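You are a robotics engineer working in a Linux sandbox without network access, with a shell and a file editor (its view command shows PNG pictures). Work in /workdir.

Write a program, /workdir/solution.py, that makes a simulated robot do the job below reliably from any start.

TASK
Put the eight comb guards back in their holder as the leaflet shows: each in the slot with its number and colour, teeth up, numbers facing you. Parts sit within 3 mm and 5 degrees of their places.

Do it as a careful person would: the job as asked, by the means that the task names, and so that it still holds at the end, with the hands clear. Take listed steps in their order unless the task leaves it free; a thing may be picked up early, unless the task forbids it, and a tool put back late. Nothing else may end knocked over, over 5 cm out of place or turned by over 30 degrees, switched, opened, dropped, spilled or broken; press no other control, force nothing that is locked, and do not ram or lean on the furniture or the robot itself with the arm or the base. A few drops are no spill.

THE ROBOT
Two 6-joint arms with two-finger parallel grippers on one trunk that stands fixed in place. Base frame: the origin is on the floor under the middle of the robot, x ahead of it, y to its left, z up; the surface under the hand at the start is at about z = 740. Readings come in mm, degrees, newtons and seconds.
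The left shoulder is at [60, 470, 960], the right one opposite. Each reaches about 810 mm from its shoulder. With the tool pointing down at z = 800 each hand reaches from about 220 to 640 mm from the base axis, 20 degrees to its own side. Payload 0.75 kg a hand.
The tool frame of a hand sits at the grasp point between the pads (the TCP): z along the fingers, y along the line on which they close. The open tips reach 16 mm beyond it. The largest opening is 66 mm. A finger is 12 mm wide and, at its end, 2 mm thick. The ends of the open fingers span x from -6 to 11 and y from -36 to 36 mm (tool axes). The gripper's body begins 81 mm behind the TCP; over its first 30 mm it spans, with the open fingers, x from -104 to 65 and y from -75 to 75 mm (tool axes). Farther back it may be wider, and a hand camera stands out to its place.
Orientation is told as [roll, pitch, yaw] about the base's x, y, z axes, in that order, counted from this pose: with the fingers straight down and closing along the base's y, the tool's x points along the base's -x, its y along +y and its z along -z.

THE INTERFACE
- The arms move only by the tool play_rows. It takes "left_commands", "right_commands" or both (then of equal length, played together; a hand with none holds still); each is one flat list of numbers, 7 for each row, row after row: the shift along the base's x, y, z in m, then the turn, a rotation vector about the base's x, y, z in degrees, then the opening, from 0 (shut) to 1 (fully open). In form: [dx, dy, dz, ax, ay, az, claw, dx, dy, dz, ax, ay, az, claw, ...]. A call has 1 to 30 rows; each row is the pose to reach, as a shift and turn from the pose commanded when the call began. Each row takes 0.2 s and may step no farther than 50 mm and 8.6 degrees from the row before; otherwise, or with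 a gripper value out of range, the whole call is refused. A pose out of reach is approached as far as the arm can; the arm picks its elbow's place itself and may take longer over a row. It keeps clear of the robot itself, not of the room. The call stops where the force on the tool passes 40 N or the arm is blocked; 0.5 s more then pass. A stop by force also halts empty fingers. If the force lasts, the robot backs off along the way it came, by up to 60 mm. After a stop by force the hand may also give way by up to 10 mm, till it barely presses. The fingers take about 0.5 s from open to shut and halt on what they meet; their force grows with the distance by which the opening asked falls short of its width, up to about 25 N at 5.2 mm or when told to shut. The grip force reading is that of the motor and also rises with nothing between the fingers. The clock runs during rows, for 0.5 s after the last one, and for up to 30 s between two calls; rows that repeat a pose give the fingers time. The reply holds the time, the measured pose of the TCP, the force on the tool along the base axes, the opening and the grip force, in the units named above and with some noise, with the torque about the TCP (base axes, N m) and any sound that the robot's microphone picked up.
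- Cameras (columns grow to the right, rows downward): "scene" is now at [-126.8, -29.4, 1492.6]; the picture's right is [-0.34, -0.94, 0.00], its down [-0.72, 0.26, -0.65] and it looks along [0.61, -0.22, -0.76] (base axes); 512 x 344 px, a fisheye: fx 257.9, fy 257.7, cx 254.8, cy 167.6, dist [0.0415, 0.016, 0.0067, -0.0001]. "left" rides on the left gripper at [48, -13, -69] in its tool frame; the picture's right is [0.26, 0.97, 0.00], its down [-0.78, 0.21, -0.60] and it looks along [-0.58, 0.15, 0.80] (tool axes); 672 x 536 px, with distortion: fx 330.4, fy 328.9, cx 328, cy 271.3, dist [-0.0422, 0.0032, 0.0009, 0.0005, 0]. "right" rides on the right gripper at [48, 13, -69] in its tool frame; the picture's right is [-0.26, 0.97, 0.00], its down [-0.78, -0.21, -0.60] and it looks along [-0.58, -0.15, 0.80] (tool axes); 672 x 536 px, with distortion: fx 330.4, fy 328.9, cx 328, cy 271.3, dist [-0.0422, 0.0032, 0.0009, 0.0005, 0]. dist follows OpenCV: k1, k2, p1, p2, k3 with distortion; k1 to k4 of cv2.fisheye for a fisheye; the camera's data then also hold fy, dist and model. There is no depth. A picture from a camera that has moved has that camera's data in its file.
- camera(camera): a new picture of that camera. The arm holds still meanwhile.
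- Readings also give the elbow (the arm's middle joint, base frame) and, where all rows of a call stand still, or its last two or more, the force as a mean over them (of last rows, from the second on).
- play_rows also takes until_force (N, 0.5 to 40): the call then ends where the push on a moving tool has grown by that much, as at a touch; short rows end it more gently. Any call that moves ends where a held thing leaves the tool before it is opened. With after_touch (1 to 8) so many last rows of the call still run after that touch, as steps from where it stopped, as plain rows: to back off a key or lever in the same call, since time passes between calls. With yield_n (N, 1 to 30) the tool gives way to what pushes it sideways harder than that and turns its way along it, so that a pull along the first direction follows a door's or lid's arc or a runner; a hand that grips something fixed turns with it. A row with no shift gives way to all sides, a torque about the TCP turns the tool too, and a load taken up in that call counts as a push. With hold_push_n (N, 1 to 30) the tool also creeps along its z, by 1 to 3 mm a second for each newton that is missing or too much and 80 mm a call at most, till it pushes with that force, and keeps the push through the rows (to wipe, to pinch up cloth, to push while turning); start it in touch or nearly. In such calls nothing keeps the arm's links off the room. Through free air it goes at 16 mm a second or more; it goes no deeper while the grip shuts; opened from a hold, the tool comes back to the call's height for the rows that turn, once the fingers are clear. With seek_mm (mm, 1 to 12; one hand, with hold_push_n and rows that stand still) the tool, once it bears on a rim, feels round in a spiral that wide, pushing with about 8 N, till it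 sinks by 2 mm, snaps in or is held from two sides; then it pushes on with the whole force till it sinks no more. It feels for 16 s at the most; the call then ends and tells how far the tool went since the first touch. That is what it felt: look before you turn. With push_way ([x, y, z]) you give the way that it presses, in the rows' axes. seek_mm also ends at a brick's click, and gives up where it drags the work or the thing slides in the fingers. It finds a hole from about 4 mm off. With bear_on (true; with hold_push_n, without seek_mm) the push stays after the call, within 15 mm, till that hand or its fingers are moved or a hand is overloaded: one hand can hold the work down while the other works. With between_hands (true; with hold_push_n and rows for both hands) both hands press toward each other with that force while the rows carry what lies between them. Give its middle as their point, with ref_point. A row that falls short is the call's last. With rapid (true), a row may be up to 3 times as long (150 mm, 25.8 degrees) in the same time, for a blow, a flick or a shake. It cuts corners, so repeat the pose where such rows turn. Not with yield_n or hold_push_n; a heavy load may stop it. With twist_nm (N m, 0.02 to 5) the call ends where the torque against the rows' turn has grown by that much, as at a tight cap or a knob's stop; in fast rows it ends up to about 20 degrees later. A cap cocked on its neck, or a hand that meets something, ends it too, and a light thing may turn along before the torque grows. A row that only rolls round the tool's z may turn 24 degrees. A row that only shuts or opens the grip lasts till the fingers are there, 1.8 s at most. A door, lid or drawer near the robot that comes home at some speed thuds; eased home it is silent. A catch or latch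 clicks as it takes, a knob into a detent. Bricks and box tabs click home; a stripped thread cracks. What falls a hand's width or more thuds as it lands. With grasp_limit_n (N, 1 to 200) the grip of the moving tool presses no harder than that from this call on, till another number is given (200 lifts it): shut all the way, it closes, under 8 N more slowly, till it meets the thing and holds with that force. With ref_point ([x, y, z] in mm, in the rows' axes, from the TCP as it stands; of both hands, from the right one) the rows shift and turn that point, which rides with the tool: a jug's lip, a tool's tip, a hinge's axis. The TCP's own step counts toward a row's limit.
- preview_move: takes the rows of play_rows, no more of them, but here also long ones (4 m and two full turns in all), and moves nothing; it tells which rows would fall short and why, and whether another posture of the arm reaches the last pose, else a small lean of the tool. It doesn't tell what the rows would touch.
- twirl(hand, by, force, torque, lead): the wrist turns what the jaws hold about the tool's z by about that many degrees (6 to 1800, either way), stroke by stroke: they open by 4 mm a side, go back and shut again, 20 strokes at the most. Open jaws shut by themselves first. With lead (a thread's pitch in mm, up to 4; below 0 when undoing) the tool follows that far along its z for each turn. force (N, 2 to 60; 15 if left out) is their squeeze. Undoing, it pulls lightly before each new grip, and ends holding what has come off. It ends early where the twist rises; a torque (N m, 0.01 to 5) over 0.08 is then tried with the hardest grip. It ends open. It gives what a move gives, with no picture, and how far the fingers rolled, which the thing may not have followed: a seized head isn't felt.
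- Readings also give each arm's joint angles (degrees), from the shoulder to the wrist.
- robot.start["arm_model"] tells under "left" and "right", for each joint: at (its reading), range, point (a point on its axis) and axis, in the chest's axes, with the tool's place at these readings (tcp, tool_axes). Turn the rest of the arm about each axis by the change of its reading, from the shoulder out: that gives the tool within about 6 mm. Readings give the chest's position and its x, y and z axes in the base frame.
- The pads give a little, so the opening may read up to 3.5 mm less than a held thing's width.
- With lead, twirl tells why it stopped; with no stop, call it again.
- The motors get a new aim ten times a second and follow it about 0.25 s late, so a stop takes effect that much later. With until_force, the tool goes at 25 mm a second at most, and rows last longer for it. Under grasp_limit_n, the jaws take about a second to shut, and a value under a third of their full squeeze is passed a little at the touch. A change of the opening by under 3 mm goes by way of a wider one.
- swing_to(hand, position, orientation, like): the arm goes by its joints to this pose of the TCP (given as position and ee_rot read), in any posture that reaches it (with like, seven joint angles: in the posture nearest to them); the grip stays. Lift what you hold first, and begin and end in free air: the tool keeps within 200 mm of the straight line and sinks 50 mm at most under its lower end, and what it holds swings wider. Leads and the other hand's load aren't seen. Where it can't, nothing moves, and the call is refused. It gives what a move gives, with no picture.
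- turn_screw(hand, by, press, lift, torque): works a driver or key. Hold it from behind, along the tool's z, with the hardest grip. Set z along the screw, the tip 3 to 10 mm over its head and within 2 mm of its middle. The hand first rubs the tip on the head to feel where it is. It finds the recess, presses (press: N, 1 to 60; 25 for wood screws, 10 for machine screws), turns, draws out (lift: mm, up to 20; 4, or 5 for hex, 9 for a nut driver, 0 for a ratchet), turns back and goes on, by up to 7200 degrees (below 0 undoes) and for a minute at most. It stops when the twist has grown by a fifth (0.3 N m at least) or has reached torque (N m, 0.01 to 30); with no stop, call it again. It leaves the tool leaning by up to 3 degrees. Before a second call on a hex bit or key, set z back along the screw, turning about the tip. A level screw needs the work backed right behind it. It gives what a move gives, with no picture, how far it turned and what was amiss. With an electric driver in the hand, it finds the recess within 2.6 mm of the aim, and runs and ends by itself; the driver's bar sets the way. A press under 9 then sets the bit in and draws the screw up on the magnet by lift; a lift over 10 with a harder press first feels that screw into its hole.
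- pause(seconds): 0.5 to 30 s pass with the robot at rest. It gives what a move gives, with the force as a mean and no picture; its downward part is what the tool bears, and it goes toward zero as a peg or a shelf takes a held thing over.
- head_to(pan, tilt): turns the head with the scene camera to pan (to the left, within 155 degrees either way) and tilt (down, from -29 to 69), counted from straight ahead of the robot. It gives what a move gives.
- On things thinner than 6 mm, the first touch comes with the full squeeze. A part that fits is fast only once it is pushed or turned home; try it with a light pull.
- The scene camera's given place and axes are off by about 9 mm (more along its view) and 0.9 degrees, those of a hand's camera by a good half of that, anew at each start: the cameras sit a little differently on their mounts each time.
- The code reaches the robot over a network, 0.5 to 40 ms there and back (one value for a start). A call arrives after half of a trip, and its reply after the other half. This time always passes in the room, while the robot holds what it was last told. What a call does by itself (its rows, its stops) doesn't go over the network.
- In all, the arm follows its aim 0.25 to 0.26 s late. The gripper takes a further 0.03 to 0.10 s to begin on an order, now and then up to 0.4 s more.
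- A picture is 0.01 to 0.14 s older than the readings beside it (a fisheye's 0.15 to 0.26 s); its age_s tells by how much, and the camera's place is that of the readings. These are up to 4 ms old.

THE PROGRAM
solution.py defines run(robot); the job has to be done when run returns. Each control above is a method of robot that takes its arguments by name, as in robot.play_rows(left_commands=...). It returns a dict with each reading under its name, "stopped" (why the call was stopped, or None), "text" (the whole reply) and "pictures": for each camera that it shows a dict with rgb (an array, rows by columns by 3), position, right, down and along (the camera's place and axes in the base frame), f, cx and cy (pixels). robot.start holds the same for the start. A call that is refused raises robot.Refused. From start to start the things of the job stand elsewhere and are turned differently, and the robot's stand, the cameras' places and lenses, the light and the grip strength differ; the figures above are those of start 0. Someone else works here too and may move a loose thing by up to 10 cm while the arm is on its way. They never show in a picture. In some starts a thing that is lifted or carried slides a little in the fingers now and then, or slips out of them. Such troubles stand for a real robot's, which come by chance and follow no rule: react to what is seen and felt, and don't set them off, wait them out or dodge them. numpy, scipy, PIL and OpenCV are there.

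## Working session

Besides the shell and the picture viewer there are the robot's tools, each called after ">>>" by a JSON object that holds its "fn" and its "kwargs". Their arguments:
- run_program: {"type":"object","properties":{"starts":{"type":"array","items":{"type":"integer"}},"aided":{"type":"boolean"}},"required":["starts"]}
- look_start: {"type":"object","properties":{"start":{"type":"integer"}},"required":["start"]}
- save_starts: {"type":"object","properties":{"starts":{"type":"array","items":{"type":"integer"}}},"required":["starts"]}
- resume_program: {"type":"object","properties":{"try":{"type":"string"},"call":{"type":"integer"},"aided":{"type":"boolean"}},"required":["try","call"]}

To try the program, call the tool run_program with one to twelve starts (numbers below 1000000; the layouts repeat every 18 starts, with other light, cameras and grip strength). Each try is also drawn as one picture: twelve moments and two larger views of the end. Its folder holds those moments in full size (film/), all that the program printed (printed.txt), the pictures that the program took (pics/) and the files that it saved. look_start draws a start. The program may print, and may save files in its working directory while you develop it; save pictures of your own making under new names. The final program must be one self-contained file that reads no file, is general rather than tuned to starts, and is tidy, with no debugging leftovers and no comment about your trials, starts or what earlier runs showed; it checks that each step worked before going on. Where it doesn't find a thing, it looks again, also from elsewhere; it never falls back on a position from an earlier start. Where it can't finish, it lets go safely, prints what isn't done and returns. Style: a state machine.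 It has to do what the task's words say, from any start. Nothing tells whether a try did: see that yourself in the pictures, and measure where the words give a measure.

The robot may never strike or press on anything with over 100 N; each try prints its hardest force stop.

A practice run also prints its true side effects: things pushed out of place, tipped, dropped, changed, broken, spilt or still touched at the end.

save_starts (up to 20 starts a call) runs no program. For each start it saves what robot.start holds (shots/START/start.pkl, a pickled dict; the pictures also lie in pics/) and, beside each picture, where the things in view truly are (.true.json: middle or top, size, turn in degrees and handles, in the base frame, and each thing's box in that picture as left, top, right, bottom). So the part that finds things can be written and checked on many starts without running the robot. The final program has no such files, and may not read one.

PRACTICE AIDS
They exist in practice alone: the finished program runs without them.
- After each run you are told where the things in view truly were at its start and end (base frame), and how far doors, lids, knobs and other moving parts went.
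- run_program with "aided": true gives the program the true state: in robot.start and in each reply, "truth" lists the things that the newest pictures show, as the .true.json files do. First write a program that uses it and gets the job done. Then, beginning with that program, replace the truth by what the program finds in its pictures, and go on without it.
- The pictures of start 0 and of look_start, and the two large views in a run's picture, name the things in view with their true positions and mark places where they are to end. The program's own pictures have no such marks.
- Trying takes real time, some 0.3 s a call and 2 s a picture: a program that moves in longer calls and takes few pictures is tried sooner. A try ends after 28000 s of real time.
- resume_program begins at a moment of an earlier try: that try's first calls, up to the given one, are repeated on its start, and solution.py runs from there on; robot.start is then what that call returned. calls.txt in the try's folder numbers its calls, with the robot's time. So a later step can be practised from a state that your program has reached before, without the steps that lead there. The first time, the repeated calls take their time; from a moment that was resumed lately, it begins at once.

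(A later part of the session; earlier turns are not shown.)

```bash
cd /workdir; cat src/a_geometry.py src/b_shapes.py
```

```text
"""Put the eight comb guards into their holder.

Lengths are in mm and angles in degrees; a pose is a 4 x 4 matrix.
"""
from dataclasses import dataclass, field, replace
from functools import cached_property, lru_cache
from itertools import product

import cv2
import numpy as np
from scipy.optimize import least_squares
from scipy.spatial import ConvexHull
from scipy.spatial.distance import cdist
from scipy.spatial.transform import Rotation

TABLE = 740.0
SIDES = {"left": 1, "right": -1}
X, Y, Z = np.eye(3)


# ---------------------------------------------------------------- poses

def turn(vector):
    """Rotation matrices from rotation vectors."""
    vector = np.asarray(vector, float)
    matrices = Rotation.from_rotvec(vector.reshape(-1, 3), degrees=True).as_matrix()
    return matrices.reshape(vector.shape[:-1] + (3, 3))


def about(axis, angle):
    cross, angle = np.cross(np.eye(3), axis), np.radians(angle)[..., None, None]
    return np.eye(3) + np.sin(angle) * cross + (1 - np.cos(angle)) * (cross @ cross)


def turn_of(matrix):
    """Rotation vectors from rotation matrices or poses."""
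    vectors = Rotation.from_matrix(matrix[..., :3, :3].reshape(-1, 3, 3)).as_rotvec(degrees=True)
    return vectors.reshape(matrix.shape[:-2] + (3,))


def pose(axes=np.eye(3), place=(0, 0, 0)):
    result = np.zeros(np.broadcast_shapes(np.shape(axes)[:-2], np.shape(place)[:-1]) + (4, 4))
    result[..., :3, :3], result[..., :3, 3], result[..., 3, 3] = axes, place, 1
    return result


def shift(place):
    return pose(place=place)


def inverse(frame):
    return np.linalg.inv(frame)


def carry(frame, points):
    """The points, given in the frame, in the coordinates that the frame is given in."""
    return points @ np.swapaxes(frame[..., :3, :3], -1, -2) + frame[..., None, :3, 3]


def nudge(step):
    """A small pose from a rotation vector and a shift."""
    return pose(turn(step[..., :3]), step[..., 3:])


def gap(start, end):
    """The rotation vector and shift from start to end, in the axes of start."""
    between = inverse(start) @ end
    return np.concatenate([turn_of(between), between[..., :3, 3]], -1)


def on_table(x, y, yaw):
    return pose(about(Z, yaw), np.stack(np.broadcast_arrays(x, y, TABLE), -1))


def length(vectors):
    return np.linalg.norm(vectors, axis=-1)


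def unit(vectors):
    return vectors / (length(vectors)[..., None] + 1e-12)


def angle_between(first, second):
    return np.degrees(np.arccos(np.clip((unit(first) * unit(second)).sum(-1), -1, 1)))


def straight(start, end, step=10.0, degrees=3.0):
    """Poses along the straight way from start (left out) to end."""
    rotation = turn_of(end[:3, :3] @ start[:3, :3].T)
    way = end[:3, 3] - start[:3, 3]
    count = int(max(length(way) / step, length(rotation) / degrees)) + 1
    parts = np.arange(1, count + 1)[:, None] / count
    return pose(turn(parts * rotation) @ start[:3, :3], start[:3, 3] + parts * way)


# ---------------------------------------------------------------- kinematics

ELBOW, FOREARM, HAND = np.array([59.55, 0, 300]), 300.0, 199.7
DOWN = np.diag([-1.0, 1.0, -1.0])
LOWEST = np.array([-100, -60, 24, -168, 14, -168])
HIGHEST = np.array([140, 69.5, 170, 168, 122, 168])
STOPS = np.array([(-173, -102, 19, -173, 3, -173), (173, 69.7, 176, 173, 125, 173)])


def shoulder(side):
    return np.array([60.0, 470.0 * side, 960.0])


def chain(side, joints):
    """Points on the six joint axes, the axes, and the pose of the tool."""
    q = np.moveaxis(np.asarray(joints, float), -1, 0)
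    base = about(Z, -side * q[0])
    upper = base @ about(Y, q[1])
    fore = upper @ about(Y, q[2])
    rolled = fore @ about(Z, -side * q[3])
    hand = rolled @ about(Y, q[4])
    elbow = shoulder(side) + upper @ ELBOW
    wrist = elbow + FOREARM * fore[..., 2]
    start = np.broadcast_to(shoulder(side), elbow.shape)
    points = np.stack([start, start, elbow, wrist, wrist, wrist], -2)
    axes = np.stack([-side * base[..., 2], base[..., 1], base[..., 1],
                     -side * fore[..., 2], rolled[..., 1], -side * hand[..., 2]], -2)
    return points, axes, pose(hand @ about(Z, -side * q[5]), wrist + HAND * hand[..., 2])


def tool_at(side, joints):
    return chain(side, joints)[2]


def joints_for(side, tool):
    """Joint angles for poses of the tool; the elbow is straight for those out of reach."""
    wrist = tool[..., :3, 3] - HAND * tool[..., :3, 2] - shoulder(side)
    upper, offset = length(ELBOW), np.arctan2(ELBOW[0], ELBOW[2])
    bend = np.arccos(np.clip((length(wrist) ** 2 - upper ** 2 - FOREARM ** 2) / (2 * upper * FOREARM), -1, 1))
    heading = np.arctan2(wrist[..., 1], wrist[..., 0])
    lean = (np.arctan2(length(wrist[..., :2]), wrist[..., 2])
            - np.arctan2(FOREARM * np.sin(bend), upper + FOREARM * np.cos(bend)))
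    fore = about(Z, np.degrees(heading)) @ about(Y, np.degrees(lean + bend))
    rest = np.swapaxes(fore, -1, -2) @ tool[..., :3, :3]
    return np.degrees(np.stack([-side * heading, lean - offset, bend + offset,
                                -side * np.arctan2(rest[..., 1, 2], rest[..., 0, 2]),
                                np.arccos(np.clip(rest[..., 2, 2], -1, 1)),
                                -side * np.arctan2(rest[..., 2, 1], -rest[..., 2, 0])], -1))


def leeway(joints):
    """How far the joints are from the ends of their working ranges."""
    return np.minimum(joints - LOWEST, HIGHEST - joints).min(-1)


def levers(side, joints):
    """Lever arms of gravity (m) about each joint, for weights at the elbow, the wrist and the hand."""
    points, axes, tool = chain(side, joints)
    weights = points[..., 2, :], points[..., 3, :], points[..., 3, :] + 100 * tool[..., :3, 2]
    return [(np.cross(weight[..., None, :] - points, -Z) * axes).sum(-1) / 1000 for weight in weights]


# What the readings can be off by: six joint zeros, then turn and shift of the arm's base and of its hand.
FAULT_DOUBT = np.array([1.0, 0.6, 0.6, 2.5, 2.5, 2.5, 0.5, 0.6, 0.1, 5, 4, 6, 0.15, 0.15, 0.15, 0.7, 0.7, 1.0])


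def true_tool(side, joints, faults):
    base = shift(shoulder(side)) @ nudge(faults[6:12]) @ shift(-shoulder(side))
    return base @ tool_at(side, joints + faults[:6]) @ nudge(faults[12:])


def solve_faults(holder, sightings):
    """The holder's pose, each side's faults and the worst miss of each sighting.

    A sighting is a side, its joint readings and the holder's pose in the tool frame.
    """
    sides, joints, views = map(np.array, zip(*sightings))
    doubt = np.r_[3, 40, 40, FAULT_DOUBT, FAULT_DOUBT]

    def unpack(x):
        return holder @ pose(about(Z, x[0]), (x[1], x[2], 0)), dict(zip(SIDES.values(), x[3:].reshape(2, -1)))

    def misses(x):
        place, faults = unpack(x)
        tools = np.zeros_like(views)
        for side in set(sides):
            tools[sides == side] = true_tool(side, joints[sides == side], faults[side])
        return gap(place, tools @ views) / np.repeat([0.15, 0.6], 3)

    x = np.zeros(len(doubt))
    for loss in ("linear", "soft_l1"):
        x = least_squares(lambda x: np.r_[misses(x).ravel(), x / doubt], x, loss=loss, f_scale=2, ftol=1e-4).x
    return *unpack(x), np.abs(misses(x)).max(1)


# ---------------------------------------------------------------- shapes
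# Guards and holder have x toward the back, y to the left and z up, from the middle of the underside.

NAMES = ["yellow", "teal", "pink", "green", "orange", "blue", "red", "white"]
WHITE = NAMES.index("white")
# Each colour as seen against the table's: the middle and spread of its hue, and its least strength.
COLOURS = [(-90, 19, 0.45), (166, 27, 0.35), (52, 31, 0.35), (-138, 27, 0.35),
           (-49, 21, 0.45), (112, 23, 1.1), (-3, 23, 0.45), (120, 16, 0.35)]
LEAFLET_ORDER = [4, 5, 6, 7, 0, 1, 2, 3]
FOOT = np.array([7.0, 22.0, 26.0])
MIDDLE = np.array([0, 0, 26.0])
RIM = 12.0
LEAFLET = np.array([(0, 209.5, 5), (145, 209.5, 265)])


class Solid:
    """A convex body."""

    def __init__(self, corners):
        self.corners = np.array(corners, float)
        self.planes = np.unique(ConvexHull(self.corners).equations.round(4), axis=0)

    def distance(self, points):
        """How far the points are outside at least; below zero inside."""
        return (points @ self.planes[:, :3].T + self.planes[:, 3]).max(-1)

    def hides(self, eye, points, grow):
        room = grow - self.planes[:, 3] - self.planes[:, :3] @ eye
        rate = (points - eye) @ self.planes[:, :3].T
        part = room / np.where(np.abs(rate) < 1e-9, 1e-9, rate)
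        return np.where(rate < 0, part, 0).max(1, initial=0) < np.where(rate >= 0, part, 1).min(1, initial=1)


def block(xs, ys, zs):
    return Solid([(x, y, z) for x in xs for y in ys for z in zs])


class Shape:
    """Convex bodies, and points along their edges with the edge's direction and its two faces."""

    def __init__(self, spacing):
        self.spacing = spacing
        self.solids = []
        self.edges = np.zeros((0, 4, 3))
        self.weights = np.zeros(0)

    def add_edge(self, start, end, normal, other_normal, weight=1.0):
        count = max(1, int(length(end - start) / self.spacing))
        rows = [[point, unit(end - start), normal, other_normal] for point in np.linspace(start, end, count + 2)[1:-1]]
        self.edges = np.concatenate([self.edges, rows])
        self.weights = np.r_[self.weights, np.full(count, weight)]

    def add_prism(self, outline, right, left, weight=1.0, buried=()):
        """A body with this outline in x and z; the sides listed as buried show no edges."""
        outline = np.insert(np.array(outline, float), 1, 0, axis=1)
        following = np.roll(outline, -1, 0)
        normals = unit(np.cross(following - outline, Y))
        normals *= np.sign(((outline - outline.mean(0)) * normals).sum(1))[:, None]
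        self.solids.append(Solid(np.r_[outline + right * Y, outline + left * Y]))
        for i, (start, end) in enumerate(zip(outline, following)):
            if i not in buried:
                self.add_edge(start + right * Y, end + right * Y, normals[i], -Y, weight)
                self.add_edge(start + left * Y, end + left * Y, normals[i], Y, weight)
                if (i - 1) % len(outline) not in buried:
                    self.add_edge(start + right * Y, start + left * Y, normals[i], normals[i - 1], weight)

    def add_box(self, xs, ys, zs, weight=1.0):
        self.add_prism([(xs[0], zs[0]), (xs[1], zs[0]), (xs[1], zs[1]), (xs[0], zs[1])], *ys, weight)

    def add_rectangle(self, middle, half, weight=1.0):
        corners = middle + np.array([(-1, -1, 0), (1, -1, 0), (1, 1, 0), (-1, 1, 0)]) * (*half, 0)
        for start, end in zip(corners, np.roll(corners, -1, 0)):
            self.add_edge(start, end, Z, Z, weight)

    def seen_from(self, eye):
        """The indices of the edge points that the shape itself doesn't hide."""
        seen = np.flatnonzero(((self.edges[:, 2:] * (eye - self.edges[:, :1])).sum(2) > 0).any(1))
        for solid in self.solids:
            seen = seen[~solid.hides(eye, self.edges[seen, 0], -0.08)]
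        return seen


def height_of(number):
    return 52.0 + 2 * number


@lru_cache(None)
def guard_shape(number):
    top, back = height_of(number), 0.3 + 3.16 * number
    shape = Shape(2.0)
    shape.add_box((-7.03, 7.03), (-21.93, 21.93), (0.8, FOOT[2]), 2.0)
    shape.add_prism([(-6.6, FOOT[2]), (-6.6, 35.5), (-4.1, 35.5), (-4.1, FOOT[2])], -21.65, 21.65, buried=[3])
    tooth = [(-6, FOOT[2]), (-6, top - 6), (back - 1.9, top), (back, top - 4.2), (5.9 if number else 2.5, FOOT[2])]
    for y in np.linspace(-21.55, 19.28, 8):
        shape.add_prism(tooth, y, y + 2.27, buried=[4])
    return shape


@lru_cache(None)
def guard_hull(number):
    return Solid(np.concatenate([solid.corners for solid in guard_shape(number).solids]))


@lru_cache(None)
def guard_solids(number):
    """The foot and the teeth of a guard."""
    foot, *teeth = guard_shape(number).solids
    return [block((-FOOT[0], FOOT[0]), (-FOOT[1], FOOT[1]), (0, FOOT[2])),
            Solid(np.concatenate([tooth.corners for tooth in teeth]))]


@lru_cache(None)
def rests(number):
    """The ways a guard can rest, upright first, each with its middle over the origin."""
    corners = guard_hull(number).corners
    lean = np.degrees(np.arctan2(corners[:, 0].max() - FOOT[0], height_of(number) - 4.2))
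    turns = [pose(axes) for axes in (np.eye(3), about(Y, -90), about(Y, 90 - lean), about(X, 90), about(X, -90))]
    return [shift(-carry(way, MIDDLE[None])[0] * (1, 1, 0) - carry(way, guard_solids(number)[0].corners)[:, 2].min() * Z) @ way
            for way in turns]


def slot(number):
    """Where this guard stands in the holder."""
    x, z = (-28.3, 13.0) if number < 4 else (36.2, 34.0)
    return shift((x, 90 - 60 * (number % 4), z))


@lru_cache(None)
def holder_shape():
    shape = Shape(3.0)
    shape.add_box((-64, 0), (-124.4, 124.4), (-0.5, 13))
    shape.add_box((0, 65), (-124.4, 124.4), (-0.5, 34))
    for number in range(8):
        x, y, z = slot(number)[:3, 3]
        shape.add_rectangle(np.array([x - 21.9, y - 10.4, z + 0.1]), (6.3, 10.4), 2.0)
        shape.add_box((x - 9.6, x + 9.6), (y - 25.5, y + 25.5), (z, z + RIM))
        shape.add_rectangle(np.array([x, y, z + RIM]), (7.8, 23.6))
    return shape


@lru_cache(None)
def leaflet_shape():
    """The leaflet's face, from the point on the table under the middle of its lower edge."""
    shape = Shape(8.0)
    (_, half, low), (depth, _, high) = LEAFLET
    shape.add_prism([(0, low), (depth, high), (depth, low)], -half, half, buried=[1, 2])
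    for corner in LEAFLET:
        shape.add_edge(corner * (1, -1, 1), corner, unit(Z - X), unit(Z - X))
    return shape


HOLDER_SOLIDS = [block((-64, 0), (-124.5, 124.5), (0, 13)), block((0, 65), (-124.5, 124.5), (0, 34)),
                 block((-38, -18), (-116, 116), (0, 13 + RIM)), block((26, 46), (-116, 116), (0, 34 + RIM)),
                 block((-12, 12), (-148, 148), (0, 8))]
LEAFLET_SOLID = Solid([(x, y, z) for y in (-215, 215) for x, z in ((-14, 0), (137, 272), (155, 272), (195, 0))])
TABLE_SOLID = block((-500, 2000), (-1500, 1500), (-300, 0))
# The robot's platform and the posts of its arms, with the room that the robot leaves around them.
ROBOT_SOLIDS = [block((-500, 188), (-1500, 1500), (0, 98)), block((-500, 205), (-1500, 1500), (0, 22)),
                block((0, 150), (385, 555), (0, 230)), block((0, 150), (-555, -385), (0, 230))]
GUARD_LAYER = block((-500, 2000), (-1500, 1500), (0, 68)), shift(TABLE * Z)
LABEL = block((-33, -12), (-26, 26), (0, 2))


def finger_edges(opening):
    """The finger edges that a hand's camera sees against the background, from end to end."""
    ends = np.array([[(9, 0, 16.66), (0, -0.17, 16.33)],
                     [(-2.85, 0.2, 13), (-16.57, 4.06, -25)],
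                     [(9.13, 4.05, 12), (15.63, 17.91, -20)]]) + opening / 2 * Y
    return np.stack([ends, ends * (1, -1, 1)])


def nominal_mount(side):
    """A hand camera's pose in the tool frame, as built."""
    axes = [[0.256 * side, -0.7757, -0.5769], [0.9667, 0.2054 * side, 0.1528 * side], [0, -0.5968, 0.8024]]
    return pose(Rotation.from_matrix(axes).as_matrix(), (48, -12.7 * side, -68.5))
```

```bash
cd /workdir; cat src/c_vision.py src/d_finding.py
```

```text
# ---------------------------------------------------------------- pictures

def ramp(values, zero, one):
    return np.clip((values - zero) / (one - zero), 0, 1)


def sample(image, pixels):
    """The image at any array of pixel positions."""
    flat = np.asarray(pixels, np.float32).reshape(-1, 2)
    rows = np.resize(flat, (len(flat) // 1024 + 1, 1024, 2)) if len(flat) else np.zeros((1, 1, 2), np.float32)
    values = cv2.remap(image, rows, None, cv2.INTER_LINEAR, borderMode=cv2.BORDER_REPLICATE)
    return values.reshape(-1, *image.shape[2:])[:len(flat)].reshape(np.shape(pixels)[:-1] + image.shape[2:])


def fill(mask, pixels, value=1):
    """Fill the convex outline of these pixel positions."""
    outline = cv2.convexHull(np.round(np.clip(pixels, -3000, 3000) * 8).astype(np.int32))
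    cv2.fillConvexPoly(mask, outline, value, cv2.LINE_8, 3)


def doubled(directions):
    """Unit vectors at twice the angle, so that opposite directions are alike."""
    return np.c_[directions[:, 0] ** 2 - directions[:, 1] ** 2, 2 * directions.prod(1)]


class Picture:
    """A picture in linear light, with its lens and the best known pose of its camera."""

    def __init__(self, data, camera=None):
        self.light = cv2.GaussianBlur((np.asarray(data["rgb"], np.float32) / 255) ** 2.2, (0, 0), 0.5)
        self.size = np.array(self.light.shape[1::-1])
        self.focal = np.array([data["f"], data["fy"]])
        self.centre = np.array([data["cx"], data["cy"]])
        self.distortion = np.array(data["dist"], float)
        self.fisheye = data["model"] == "fisheye"
        axes = Rotation.from_matrix(np.c_[data["right"], data["down"], data["along"]]).as_matrix()
        self.camera = pose(axes, data["position"]) if camera is None else camera
        self.clear = np.ones(self.light.shape[:2], np.float32)
        self.wood = None

    def project(self, points):
        """Pixel positions of points in the room."""
        local = (points - self.camera[:3, 3]) @ self.camera[:3, :3]
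        flat = local[..., :2] / np.maximum(local[..., 2:], 1e-3)
        square, k = (flat ** 2).sum(-1, keepdims=True), self.distortion
        if self.fisheye:
            radius = np.sqrt(square) + 1e-9
            angle = np.arctan(radius)
            flat = flat / radius * angle * np.polyval([*k[::-1], 1], angle ** 2)
        else:
            square = np.minimum(square, 4)
            skew = 2 * flat * (np.clip(flat, -2, 2) @ k[[3, 2]])[..., None] + square * k[[3, 2]]
            flat = flat * np.polyval([k[4], k[1], k[0], 1], square) + skew
        return flat * self.focal + self.centre

    def rays(self, pixels):
        matrix = np.vstack([np.c_[np.diag(self.focal), self.centre], Z])
        undo = cv2.fisheye.undistortPoints if self.fisheye else cv2.undistortPoints
        flat = undo(np.asarray(pixels, float).reshape(-1, 1, 2), matrix, self.distortion).reshape(-1, 2)
        return unit(np.c_[flat, np.ones(len(flat))]) @ self.camera[:3, :3].T

    def place_of(self, pixels, height):
        """The points at this height that the pixels show."""
        rays = self.rays(pixels)
        return self.camera[:3, 3] + rays * (height - self.camera[2, 3]) / np.minimum(rays[:, 2:], -1e-3)

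    def shows(self, pixels, border=2):
        inside = ((pixels > border) & (pixels < self.size - 1 - border)).all(-1)
        return inside & (sample(self.clear, pixels) > 0.9)

    def outline(self, solid, place):
        """Where the picture shows this solid, as ones among zeros."""
        corners, mask = carry(place, solid.corners), np.zeros_like(self.clear)
        points = (corners + np.linspace(0, 1, 12)[:, None, None, None] * (corners[:, None] - corners)).reshape(-1, 3)
        points = points[angle_between(points - self.camera[:3, 3], self.camera[:3, 2]) < 62]
        if len(points):
            fill(mask, self.project(points))
        return mask

    def blank_fingers(self, tool, opening):
        for tip, rear, outer in finger_edges(opening):
            along = np.linspace(-0.12, 2.3, 30)[:, None]
            points = np.r_[tip, rear[0] + along * (rear[1] - rear[0]), outer[0] + along * (outer[1] - outer[0])]
            fill(self.clear, self.project(carry(tool, points)), 0)
        self.clear = cv2.erode(self.clear, np.ones((5, 5), np.uint8))

    def normals(self, points, directions):
        """Pixel positions of edge points, and the directions across the edges."""
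        pixels = self.project(points)
        along = unit(self.project(points + 0.05 * directions) - pixels)
        return pixels, along[:, ::-1] * (-1, 1)

    @cached_property
    def grain(self):
        """The direction of the edge at each pixel as a doubled angle, fading out where there is none."""
        shade = 255 * cv2.GaussianBlur(self.light + 0.004, (0, 0), 0.7) ** 0.45
        dx, dy = (cv2.Sobel(shade, -1, *order, scale=1 / 8) for order in ((1, 0), (0, 1)))
        field = np.stack([(dx * dx - dy * dy).sum(2), 2 * (dx * dy).sum(2)], -1)
        return field * (self.clear / ((dx * dx + dy * dy).sum(2) + 40))[..., None]

    @cached_property
    def tint(self):
        """Each pixel's hue, how far its colour is from the table's, and how much brighter it is in blue."""
        relative = self.light / self.wood
        red, green, blue = np.moveaxis(np.log(relative + 0.01), -1, 0)
        return np.degrees(np.arctan2(blue - green, red - green)), np.hypot(red - green, blue - green), relative[..., 2]

    def colour(self, number):
        """One where the picture has this guard's colour, zero where it hasn't."""
        hue, strength, brightness = self.tint
        middle, spread, weakest = COLOURS[number]
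        match = ramp(np.abs((hue - middle + 180) % 360 - 180), spread + 5, spread - 5) * ramp(strength, weakest, weakest + 0.25)
        if number == WHITE:
            near_edge = cv2.dilate(np.uint8(length(self.grain) > 0.6), np.ones((7, 7), np.uint8))
            match *= ramp(strength, 1.25, 1.05) * ramp(brightness, 1.2, 2.4) * near_edge
        return (match * self.clear).astype(np.float32)

    def find_edges(self, pixels, across, reach):
        """For each pixel, the offset to the likeliest edge within reach, and that edge's contrast."""
        steps = np.arange(-reach - 2.5, reach + 2.51, 0.5)
        lines = pixels[:, None] + steps[:, None] * across[:, None]
        aside = across[:, None, ::-1] * (1.5, -1.5)
        profile = sum(sample(self.light, lines + k * aside) for k in (-1, 0, 1)) / 3
        slope = length(profile[:, 3:] - profile[:, :-3])
        level = (profile[:, :-7] + profile[:, 7:]).mean(2) / 2
        steps = steps[2:-5] + 0.75
        before, here, after = slope[:, 1:-3], slope[:, 2:-2], slope[:, 3:-1]
        contrast = 116 * here / (level + 0.004) ** 0.55 * ((here >= before) & (here > after))
        best = np.arange(len(pixels)), (contrast * np.exp(-0.5 * (steps / (0.6 * reach)) ** 2)).argmax(1)
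        fine = 0.25 * (before - after)[best] / np.minimum((before - 2 * here + after)[best], -1e-9)
        offsets = steps[best[1]] + np.clip(fine, -0.5, 0.5)
        return offsets, contrast[best] * self.shows(pixels + offsets[:, None] * across)


# ---------------------------------------------------------------- fitting shapes

@dataclass
class Fit:
    """A shape's pose, how many of its edge points are in view, and the share of them that the picture bears out."""
    pose: np.ndarray
    seen: float
    share: float


def visible_edges(picture, shape, place, blockers, everywhere=False):
    """Edge points, their directions (both in the shape's frame) and weights; blockers are (solid, pose)."""
    eye = picture.camera[:3, 3]
    seen = shape.seen_from(carry(inverse(place), eye[None])[0])
    points = carry(place, shape.edges[seen, 0])
    keep = (points - eye) @ picture.camera[:3, 2] > 0.45 * length(points - eye)
    keep &= everywhere | picture.shows(picture.project(points))
    for solid, frame in blockers:
        local = carry(inverse(frame), np.r_[[eye], points])
        keep &= ~solid.hides(local[0], local[1:], 0.8)
    return shape.edges[seen[keep], 0], shape.edges[seen[keep], 1], shape.weights[seen[keep]]


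def slide_shape(picture, shape, place, reach, blockers=(), colour=None):
    """Slide the shape over the picture by up to reach pixels; gives the best score and its pose.

    colour is a map that is one where the picture has the shape's colour and zero elsewhere.
    """
    points, directions, weights = visible_edges(picture, shape, place, blockers, everywhere=True)
    pixels, across = picture.normals(carry(place, points), directions @ place[:3, :3].T)
    inside = (np.abs(pixels - picture.size / 2) < picture.size / 2 + reach).all(1)
    if inside.sum() < 12:
        return -np.inf, place
    pixels, across, weights = pixels[inside], across[inside], weights[inside]
    band = 2 + int(np.ptp(pixels, axis=0).mean() / 16)
    corner = np.floor(pixels.min(0)).astype(int) - band - 1
    width, height = np.ceil(pixels.max(0)).astype(int) + band + 2 - corner
    stencil = np.zeros((height, width, 3), np.float32)
    columns, rows = np.round(pixels - corner).astype(int).T
    np.add.at(stencil[..., :2], (rows, columns), doubled(across) * (weights / weights.sum())[:, None])
    if colour is None:
        colour = np.zeros_like(picture.clear)
    else:
        outline = np.zeros((height, width), np.float32)
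        for solid in shape.solids:
            fill(outline, picture.project(carry(place, solid.corners)) - corner)
        ring = cv2.dilate(outline, np.ones((2 * band + 1, 2 * band + 1), np.uint8)) - outline
        stencil[..., 2] = outline / max(outline.sum(), 1) - 0.7 * ring / max(ring.sum(), 1)
    cut, size = np.c_[np.eye(2), reach - corner], (int(width + 2 * reach), int(height + 2 * reach))
    window = np.dstack([cv2.warpAffine(layer, cut, size) for layer in (picture.grain, colour)])
    _, score, _, best = cv2.minMaxLoc(cv2.matchTemplate(window, stencil, cv2.TM_CCORR))
    old, new = picture.rays(pixels.mean(0) + [(0, 0), np.subtract(best, reach)])
    eye = picture.camera[:3, 3]
    return score, shift(eye) @ pose(about(unit(np.cross(old, new)), angle_between(old, new))) @ shift(-eye) @ place


def fit_shape(picture, shape, place, reaches, doubt, blockers=(), level=False):
    """Pull the shape onto the picture's edges.

    doubt is how many degrees and mm the given place may be off; a level shape turns only about the vertical.
    """
    prior, first = np.diag(1 / np.repeat(doubt, 3) ** 2.0), place
    prior[:3, :3] += level * 30 * (np.eye(3) - np.outer(place[2, :3], place[2, :3]))
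    for reach in reaches:
        points, directions, weights = visible_edges(picture, shape, place, blockers)
        if len(points) < 12:
            return Fit(first, 0, 0)
        pixels, across = picture.normals(carry(place, points), directions @ place[:3, :3].T)
        offsets, contrast = picture.find_edges(pixels, across, reach)
        found = pixels + offsets[:, None] * across
        trust = weights * np.clip((contrast - 3) / 15, 0, 1)
        for _ in range(3):
            room = carry(place, points)
            pixels = picture.project(room)
            misses = ((found - pixels) * across).sum(1)
            slopes = ((picture.project(room + 0.01 * place.T[:3, None, :3]) - pixels) * across).sum(2).T * 100
            slopes = np.c_[np.radians(np.cross(points, slopes)), slopes]
            pull = trust / (1 + (misses / (0.2 * reach)) ** 2) / (0.5 * reach) ** 2
            step = np.linalg.solve(slopes.T @ (slopes * pull[:, None]) + prior,
                                   slopes.T @ (pull * misses) - prior @ gap(first, place))
            place = place @ nudge(step)
    # A point is met by an edge that runs its way; points that fall together in the picture count as one.
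    met = trust * np.exp(-2 * misses ** 2) * ramp((unit(sample(picture.grain, found)) * doubled(across)).sum(1), 0.6, 0.9)
    alone = 1 / np.exp(-cdist(pixels, pixels, "sqeuclidean") / 4.5).sum(1)
    return Fit(place, weights @ alone, met @ alone / (weights @ alone))


def calibrate_mount(side, shots):
    """A hand camera's true pose in the tool frame, from (picture, opening) pairs that show the fingers."""
    doubt = np.array([0.6, 0.6, 0.6, 5, 5, 7])
    parts = [np.linspace(0.1, 0.9, 8), np.linspace(0, 1, 25), np.linspace(0, 1, 25)] * 2
    models = []
    for _, opening in shots:
        lines = finger_edges(opening).reshape(6, 2, 3)
        models.append((np.concatenate([a + np.outer(part, b - a) for (a, b), part in zip(lines, parts)]),
                       np.concatenate([np.tile(unit(b - a), (len(part), 1)) for (a, b), part in zip(lines, parts)])))

    def mount(step):
        for picture, _ in shots:
            picture.camera = inverse(nudge(step) @ inverse(nominal_mount(side)))
        return shots[0][0].camera

    def misses(step):
        mount(step)
        return np.concatenate([((found - picture.project(points)) * across).sum(1) for picture, points, found, across, _ in edges])

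    step = np.zeros(6)
    for reach in (40, 25, 15, 8, 4, 2):
        mount(step)
        edges = []
        for (picture, _), (points, directions) in zip(shots, models):
            pixels, across = picture.normals(points, directions)
            offsets, contrast = picture.find_edges(pixels, across, reach)
            edges.append((picture, points, pixels + offsets[:, None] * across, across, np.clip((contrast - 8) / 20, 0, 1)))
        trust = np.concatenate([edge[4] for edge in edges])
        step = least_squares(lambda x: np.r_[misses(x) * trust, x / doubt * reach / 2], step,
                             loss="cauchy", f_scale=reach / 4).x
    return mount(step), np.mean((np.abs(misses(step)) < 0.7) & (trust > 0))


# ---------------------------------------------------------------- finding things

# Shares of a shape's edges that a picture has to bear out.
SURE, LIKELY, FAINT = 0.62, 0.42, 0.3


def table_colours(picture):
    """Colours of the table top in this picture."""
    grid = np.stack(np.meshgrid(np.arange(220, 660, 15), np.arange(-520, 520, 15), [TABLE]), -1).reshape(-1, 3)
    ahead = angle_between(grid - picture.camera[:3, 3], picture.camera[:3, 2]) < 60
    pixels = picture.project(grid[ahead])
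    colours = sample(picture.light, pixels[picture.shows(pixels)])
    return colours[colours[:, 0] > 1.5 * colours[:, 2]]


def lay_flat(picture, place, height):
    """The pose on the table that looks most like this one, judged at this height over its underside."""
    x, y, _ = picture.place_of(picture.project(carry(place, height * Z[None])), TABLE + height)[0]
    return on_table(x, y, np.degrees(np.arctan2(place[1, 0], place[0, 0])))


def find_fixture(picture, shape, colour, height):
    """The pose of the holder or the leaflet in the scene picture, and the score of the match."""
    tries = [slide_shape(picture, shape, on_table(x, y, 0), 22, colour=colour)
             for x in range(400, 800, 110) for y in range(-330, 331, 110)]
    for yaws in (np.arange(-30, 31, 5), np.arange(-3, 4)):
        score, place = max(tries, key=lambda found: found[0])
        place = lay_flat(picture, place, height)
        tries = [slide_shape(picture, shape, place @ pose(about(Z, yaw)), 6, colour=colour) for yaw in yaws]
    score, place = max(tries, key=lambda found: found[0])
    return lay_flat(picture, place, height), score


def dark(picture):
    return ramp(picture.light[..., 0] / picture.wood[0], 0.4, 0.2) * picture.clear


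def paper(picture):
    red, _, blue = np.moveaxis(picture.light / picture.wood, -1, 0)
    return ramp(blue, 1.3, 1.7) * ramp(red, 0.4, 0.6) * picture.clear


def find_fixtures(picture):
    return find_fixture(picture, holder_shape(), dark(picture), 25), find_fixture(picture, leaflet_shape(), paper(picture), 0)


def sight_holder(picture, expected):
    """The holder in a hand's picture, where it may be some centimetres and degrees from the expected pose."""
    shape, colour, ray = holder_shape(), dark(picture), unit(expected[:3, 3] - picture.camera[:3, 3])
    tries = [slide_shape(picture, shape, shift(farther * ray) @ expected @ pose(about(Z, yaw)), 110, colour=colour)
             for farther in (-40, -20, 0, 20, 40) for yaw in (-5, 0, 5)]
    fits = []
    for _, place in sorted(tries, key=lambda found: -found[0])[:3]:
        place = fit_shape(picture, shape, place, (24, 16, 10, 6), (6, 30)).pose
        place = slide_shape(picture, shape, place, 15, colour=colour)[1]
        fits.append(fit_shape(picture, shape, place, (8, 6, 4, 3, 2, 2), (4, 15)))
        if fits[-1].share > 0.65:
            break
    return max(fits, key=lambda fit: fit.share)


def sight_leaflet(pictures, expected):
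    """The leaflet's pose, as the median of what the hands' pictures show."""
    shape, offsets = leaflet_shape(), []
    for picture in pictures:
        place = slide_shape(picture, shape, expected, 35, colour=paper(picture))[1]
        fits = [fit_shape(picture, shape, start, (20, 12, 8, 5, 3, 3), (2, 12), level=True)
                for start in (expected, shift((place - expected)[:3, 3] * (1, 1, 0)) @ expected)]
        best = max(fits, key=lambda fit: fit.share)
        if best.share > 0.5 and best.seen > 25:
            offsets.append(gap(expected, best.pose) * (0, 0, 1, 1, 1, 0))
    return expected @ nudge(np.median(offsets, 0)) if len(offsets) > 2 else expected


def has_changed(before, after, solid, place):
    """Whether two pictures from one place differ where this solid is."""
    change = np.abs(cv2.blur(np.log((after.light + 0.01) / (before.light + 0.01)), (3, 3))).max(2)
    outline = after.outline(solid, place)
    return ((change > 0.3) * outline).sum() > 0.2 * outline.sum()


def middle_of(guard):
    return carry(guard, MIDDLE[None])[..., 0, :]


def free_width(picture, holder):
    """The y at which the bare table top ends to the right of the holder and to its left."""
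    _, strength, brightness = picture.tint
    bare = ((strength < 0.27) & (brightness > 0.25)).astype(np.float32)
    ends = []
    for side in (-1, 1):
        ys = holder[1, 3] + side * np.arange(300, 900, 10)
        grid = np.stack(np.meshgrid(np.arange(300, 701, 10), ys, [TABLE]), -1)[:, :, 0]
        taken = sample(bare, picture.project(grid)).mean(1) < 0.8
        closed = np.flatnonzero(np.convolve(np.r_[taken, np.ones(12)], np.ones(12), "valid") == 12)
        ends.append(ys[min(closed[0], len(ys) - 1)] - 40 * side)
    return tuple(ends)


def patches(picture, number, room):
    """Points over the table that have this guard's colour, the largest patch first."""
    colour, height = picture.colour(number), 30
    for other in range(8):
        colour *= 1 - picture.outline(LABEL, room.slot(other))
    if number == WHITE:
        colour *= 1 - picture.outline(LEAFLET_SOLID, room.leaflet)
        height = 50
    gaps = np.ones((3, 3) if picture.fisheye else (9, 9), np.uint8)
    _, _, stats, centres = cv2.connectedComponentsWithStats(cv2.morphologyEx(np.uint8(colour > 0.4), cv2.MORPH_CLOSE, gaps))
    found = []
    for pixels, centre in zip(stats[1:, cv2.CC_STAT_AREA], centres[1:]):
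        point = picture.place_of(centre, TABLE + height)[0]
        area = pixels * (length(point - picture.camera[:3, 3]) / picture.focal[0]) ** 2
        if pixels > 6 and 100 < area < 6000 and room.has_room_at(point):
            found.append((area, point))
    return [point for _, point in sorted(found, key=lambda patch: -patch[0])]


def at_height(picture, place, height):
    """The same guard moved toward the camera or away from it till its middle is at this height."""
    middle = middle_of(place)
    return shift(picture.place_of(picture.project(middle), height)[0] - middle) @ place


def turned(place, axis, angles, centre=None):
    """A guard turned about an axis of the room, through its middle unless a centre is given."""
    centre = middle_of(place) if centre is None else centre
    return shift(centre) @ pose(about(axis, angles)) @ shift(-centre) @ place


def unlike(first, second):
    """How many degrees and mm two poses of a guard are apart."""
    return length(gap(first, second)[:3]), length(middle_of(first) - middle_of(second))


def settled(number, place):
    """The pose of rest on the table that this one stands for, or this one if it is far from any."""
    for rest in rests(number):
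        upright = (place @ inverse(rest))[:3, :3]
        resting = on_table(*middle_of(place)[:2], np.degrees(np.arctan2(upright[1, 0], upright[0, 0]))) @ rest
        if max(unlike(place, resting)) < 8:
            return resting
    return place


class Spotter:
    """Finds the pose of one guard in one picture, behind the blockers."""

    def __init__(self, picture, number, blockers):
        self.picture, self.number, self.blockers = picture, number, blockers
        self.shape, self.eye = guard_shape(number), picture.camera[:3, 3]
        self.colour = picture.colour(number) * (0.4 if number == WHITE else 1)

    def pixels(self, place, mm):
        return int(mm * self.picture.focal[0] / length(middle_of(place) - self.eye)) + 2

    def slide(self, places, mm, count):
        """The best of these poses, each slid across the view by up to so many mm."""
        tries = []
        for place in places:
            score, moved = slide_shape(self.picture, self.shape, place, self.pixels(place, mm), self.blockers, self.colour)
            tries.append((score, shift(middle_of(moved) - middle_of(place)) @ place))
        return [place for _, place in sorted(tries, key=lambda found: -found[0])[:count]]

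    def fit(self, places, level):
        """Fits from these poses, the best first."""
        fits = [fit_shape(self.picture, self.shape, place, (self.pixels(place, 2), self.pixels(place, 1.2), 3, 2, 2),
                          (4, 4), self.blockers, level) for place in places]
        return sorted(fits, key=lambda fit: -fit.share)

    def deeper(self, place, depths):
        return shift(np.outer(depths, unit(middle_of(place) - self.eye))) @ place

    def track(self, expected, axis, angles, level=False, enough=0.55, play=np.inf):
        """The guard near where it is expected; it may have turned about the axis by these angles and shifted along it by play."""
        def best_of(places):
            fits = [fit for fit in self.fit(places, level) if abs((middle_of(fit.pose) - middle_of(expected)) @ axis) < play]
            return fits[0] if fits else Fit(expected, 0, 0)

        best = best_of([expected] + self.slide([expected], 10, 1))
        if best.share < enough:
            places = [place for one in turned(expected, axis, np.array(angles)) for place in self.deeper(one, (-12, -6, 0, 6, 12))]
            best = max(best, best_of(self.slide(places, 22, 5)), key=lambda fit: fit.share)
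        return best

    def either_way_round(self, fit, level=False):
        """This fit, or the one with front and back swapped if that is clearly better; small guards are nearly alike on both."""
        if self.number > 2:
            return fit
        other = self.track(fit.pose @ pose(about(Z, 180)), Z, (0,), level, enough=0)
        return other if other.share > fit.share + 0.06 else fit

    def search(self, point, ways):
        """Fits of the guard near this point, resting on the table in one of these ways."""
        def lower(places):
            return [at_height(self.picture, place, TABLE + middle_of(rest)[2]) for place in places]

        fits = []
        for rest in ways:
            places = lower(turned(shift(point - middle_of(rest)) @ rest, Z, np.arange(0, 360, 10)))
            for place in lower(self.slide(places, 28, 6)):
                fits += self.fit(lower(self.slide(turned(place, Z, np.array([-4, 0, 4])), 6, 1)), level=True)
        return sorted(fits, key=lambda fit: -fit.share)

    def search_anyhow(self, point, guesses):
        """The best fit of the guard near this point or these earlier guesses, however it lies or leans on things."""
        chance, body = np.random.default_rng(0), Bodies(guard_solids(self.number))
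        supports = self.blockers + [(TABLE_SOLID, shift(TABLE * Z))]

        def supported(places):
            along = np.array([self.deeper(place, np.arange(-90, 70, 3)) for place in places])
            touching = body.clearance(along, supports, 0) < -2
            return along[np.arange(len(along)), np.maximum(touching.argmax(1) - 1, 0)]

        places = pose(Rotation.from_quat(chance.normal(size=(1200, 4))).as_matrix(), point) @ shift(-MIDDLE)
        places = list(supported(self.slide(supported(places), 22, 14))) + guesses[-3:]
        for spread in (9, 5, 3):
            places = [self.slide([place] + [turned(one, unit(chance.normal(size=3)), spread * chance.normal(1.2, 0.6))
                                            for one in self.deeper(place, chance.normal(0, spread, 16))], 6, 1)[0]
                      for place in places]
        return max(self.fit(places, level=False),
                   key=lambda fit: fit.share * (fit.seen > 150) * (body.clearance(fit.pose, supports) > -9))

    def bears_out(self, fit):
        """Whether this fit of a guard that was expected there is good enough; a weak one needs the colour too."""
        return fit.share > LIKELY + 0.08 or (fit.share > FAINT and self.has_its_colour(fit.pose))

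    def has_its_colour(self, place):
        """Whether the guard's own colour is the main one within its outline; white may look like the table."""
        outline = self.picture.outline(guard_hull(self.number), place) * self.picture.clear
        amounts = [(self.picture.colour(other) * outline).sum() / (outline.sum() + 1) for other in range(WHITE)]
        return max(amounts) < 0.15 if self.number == WHITE else amounts[self.number] > max(0.6 * max(amounts), 0.015)
```

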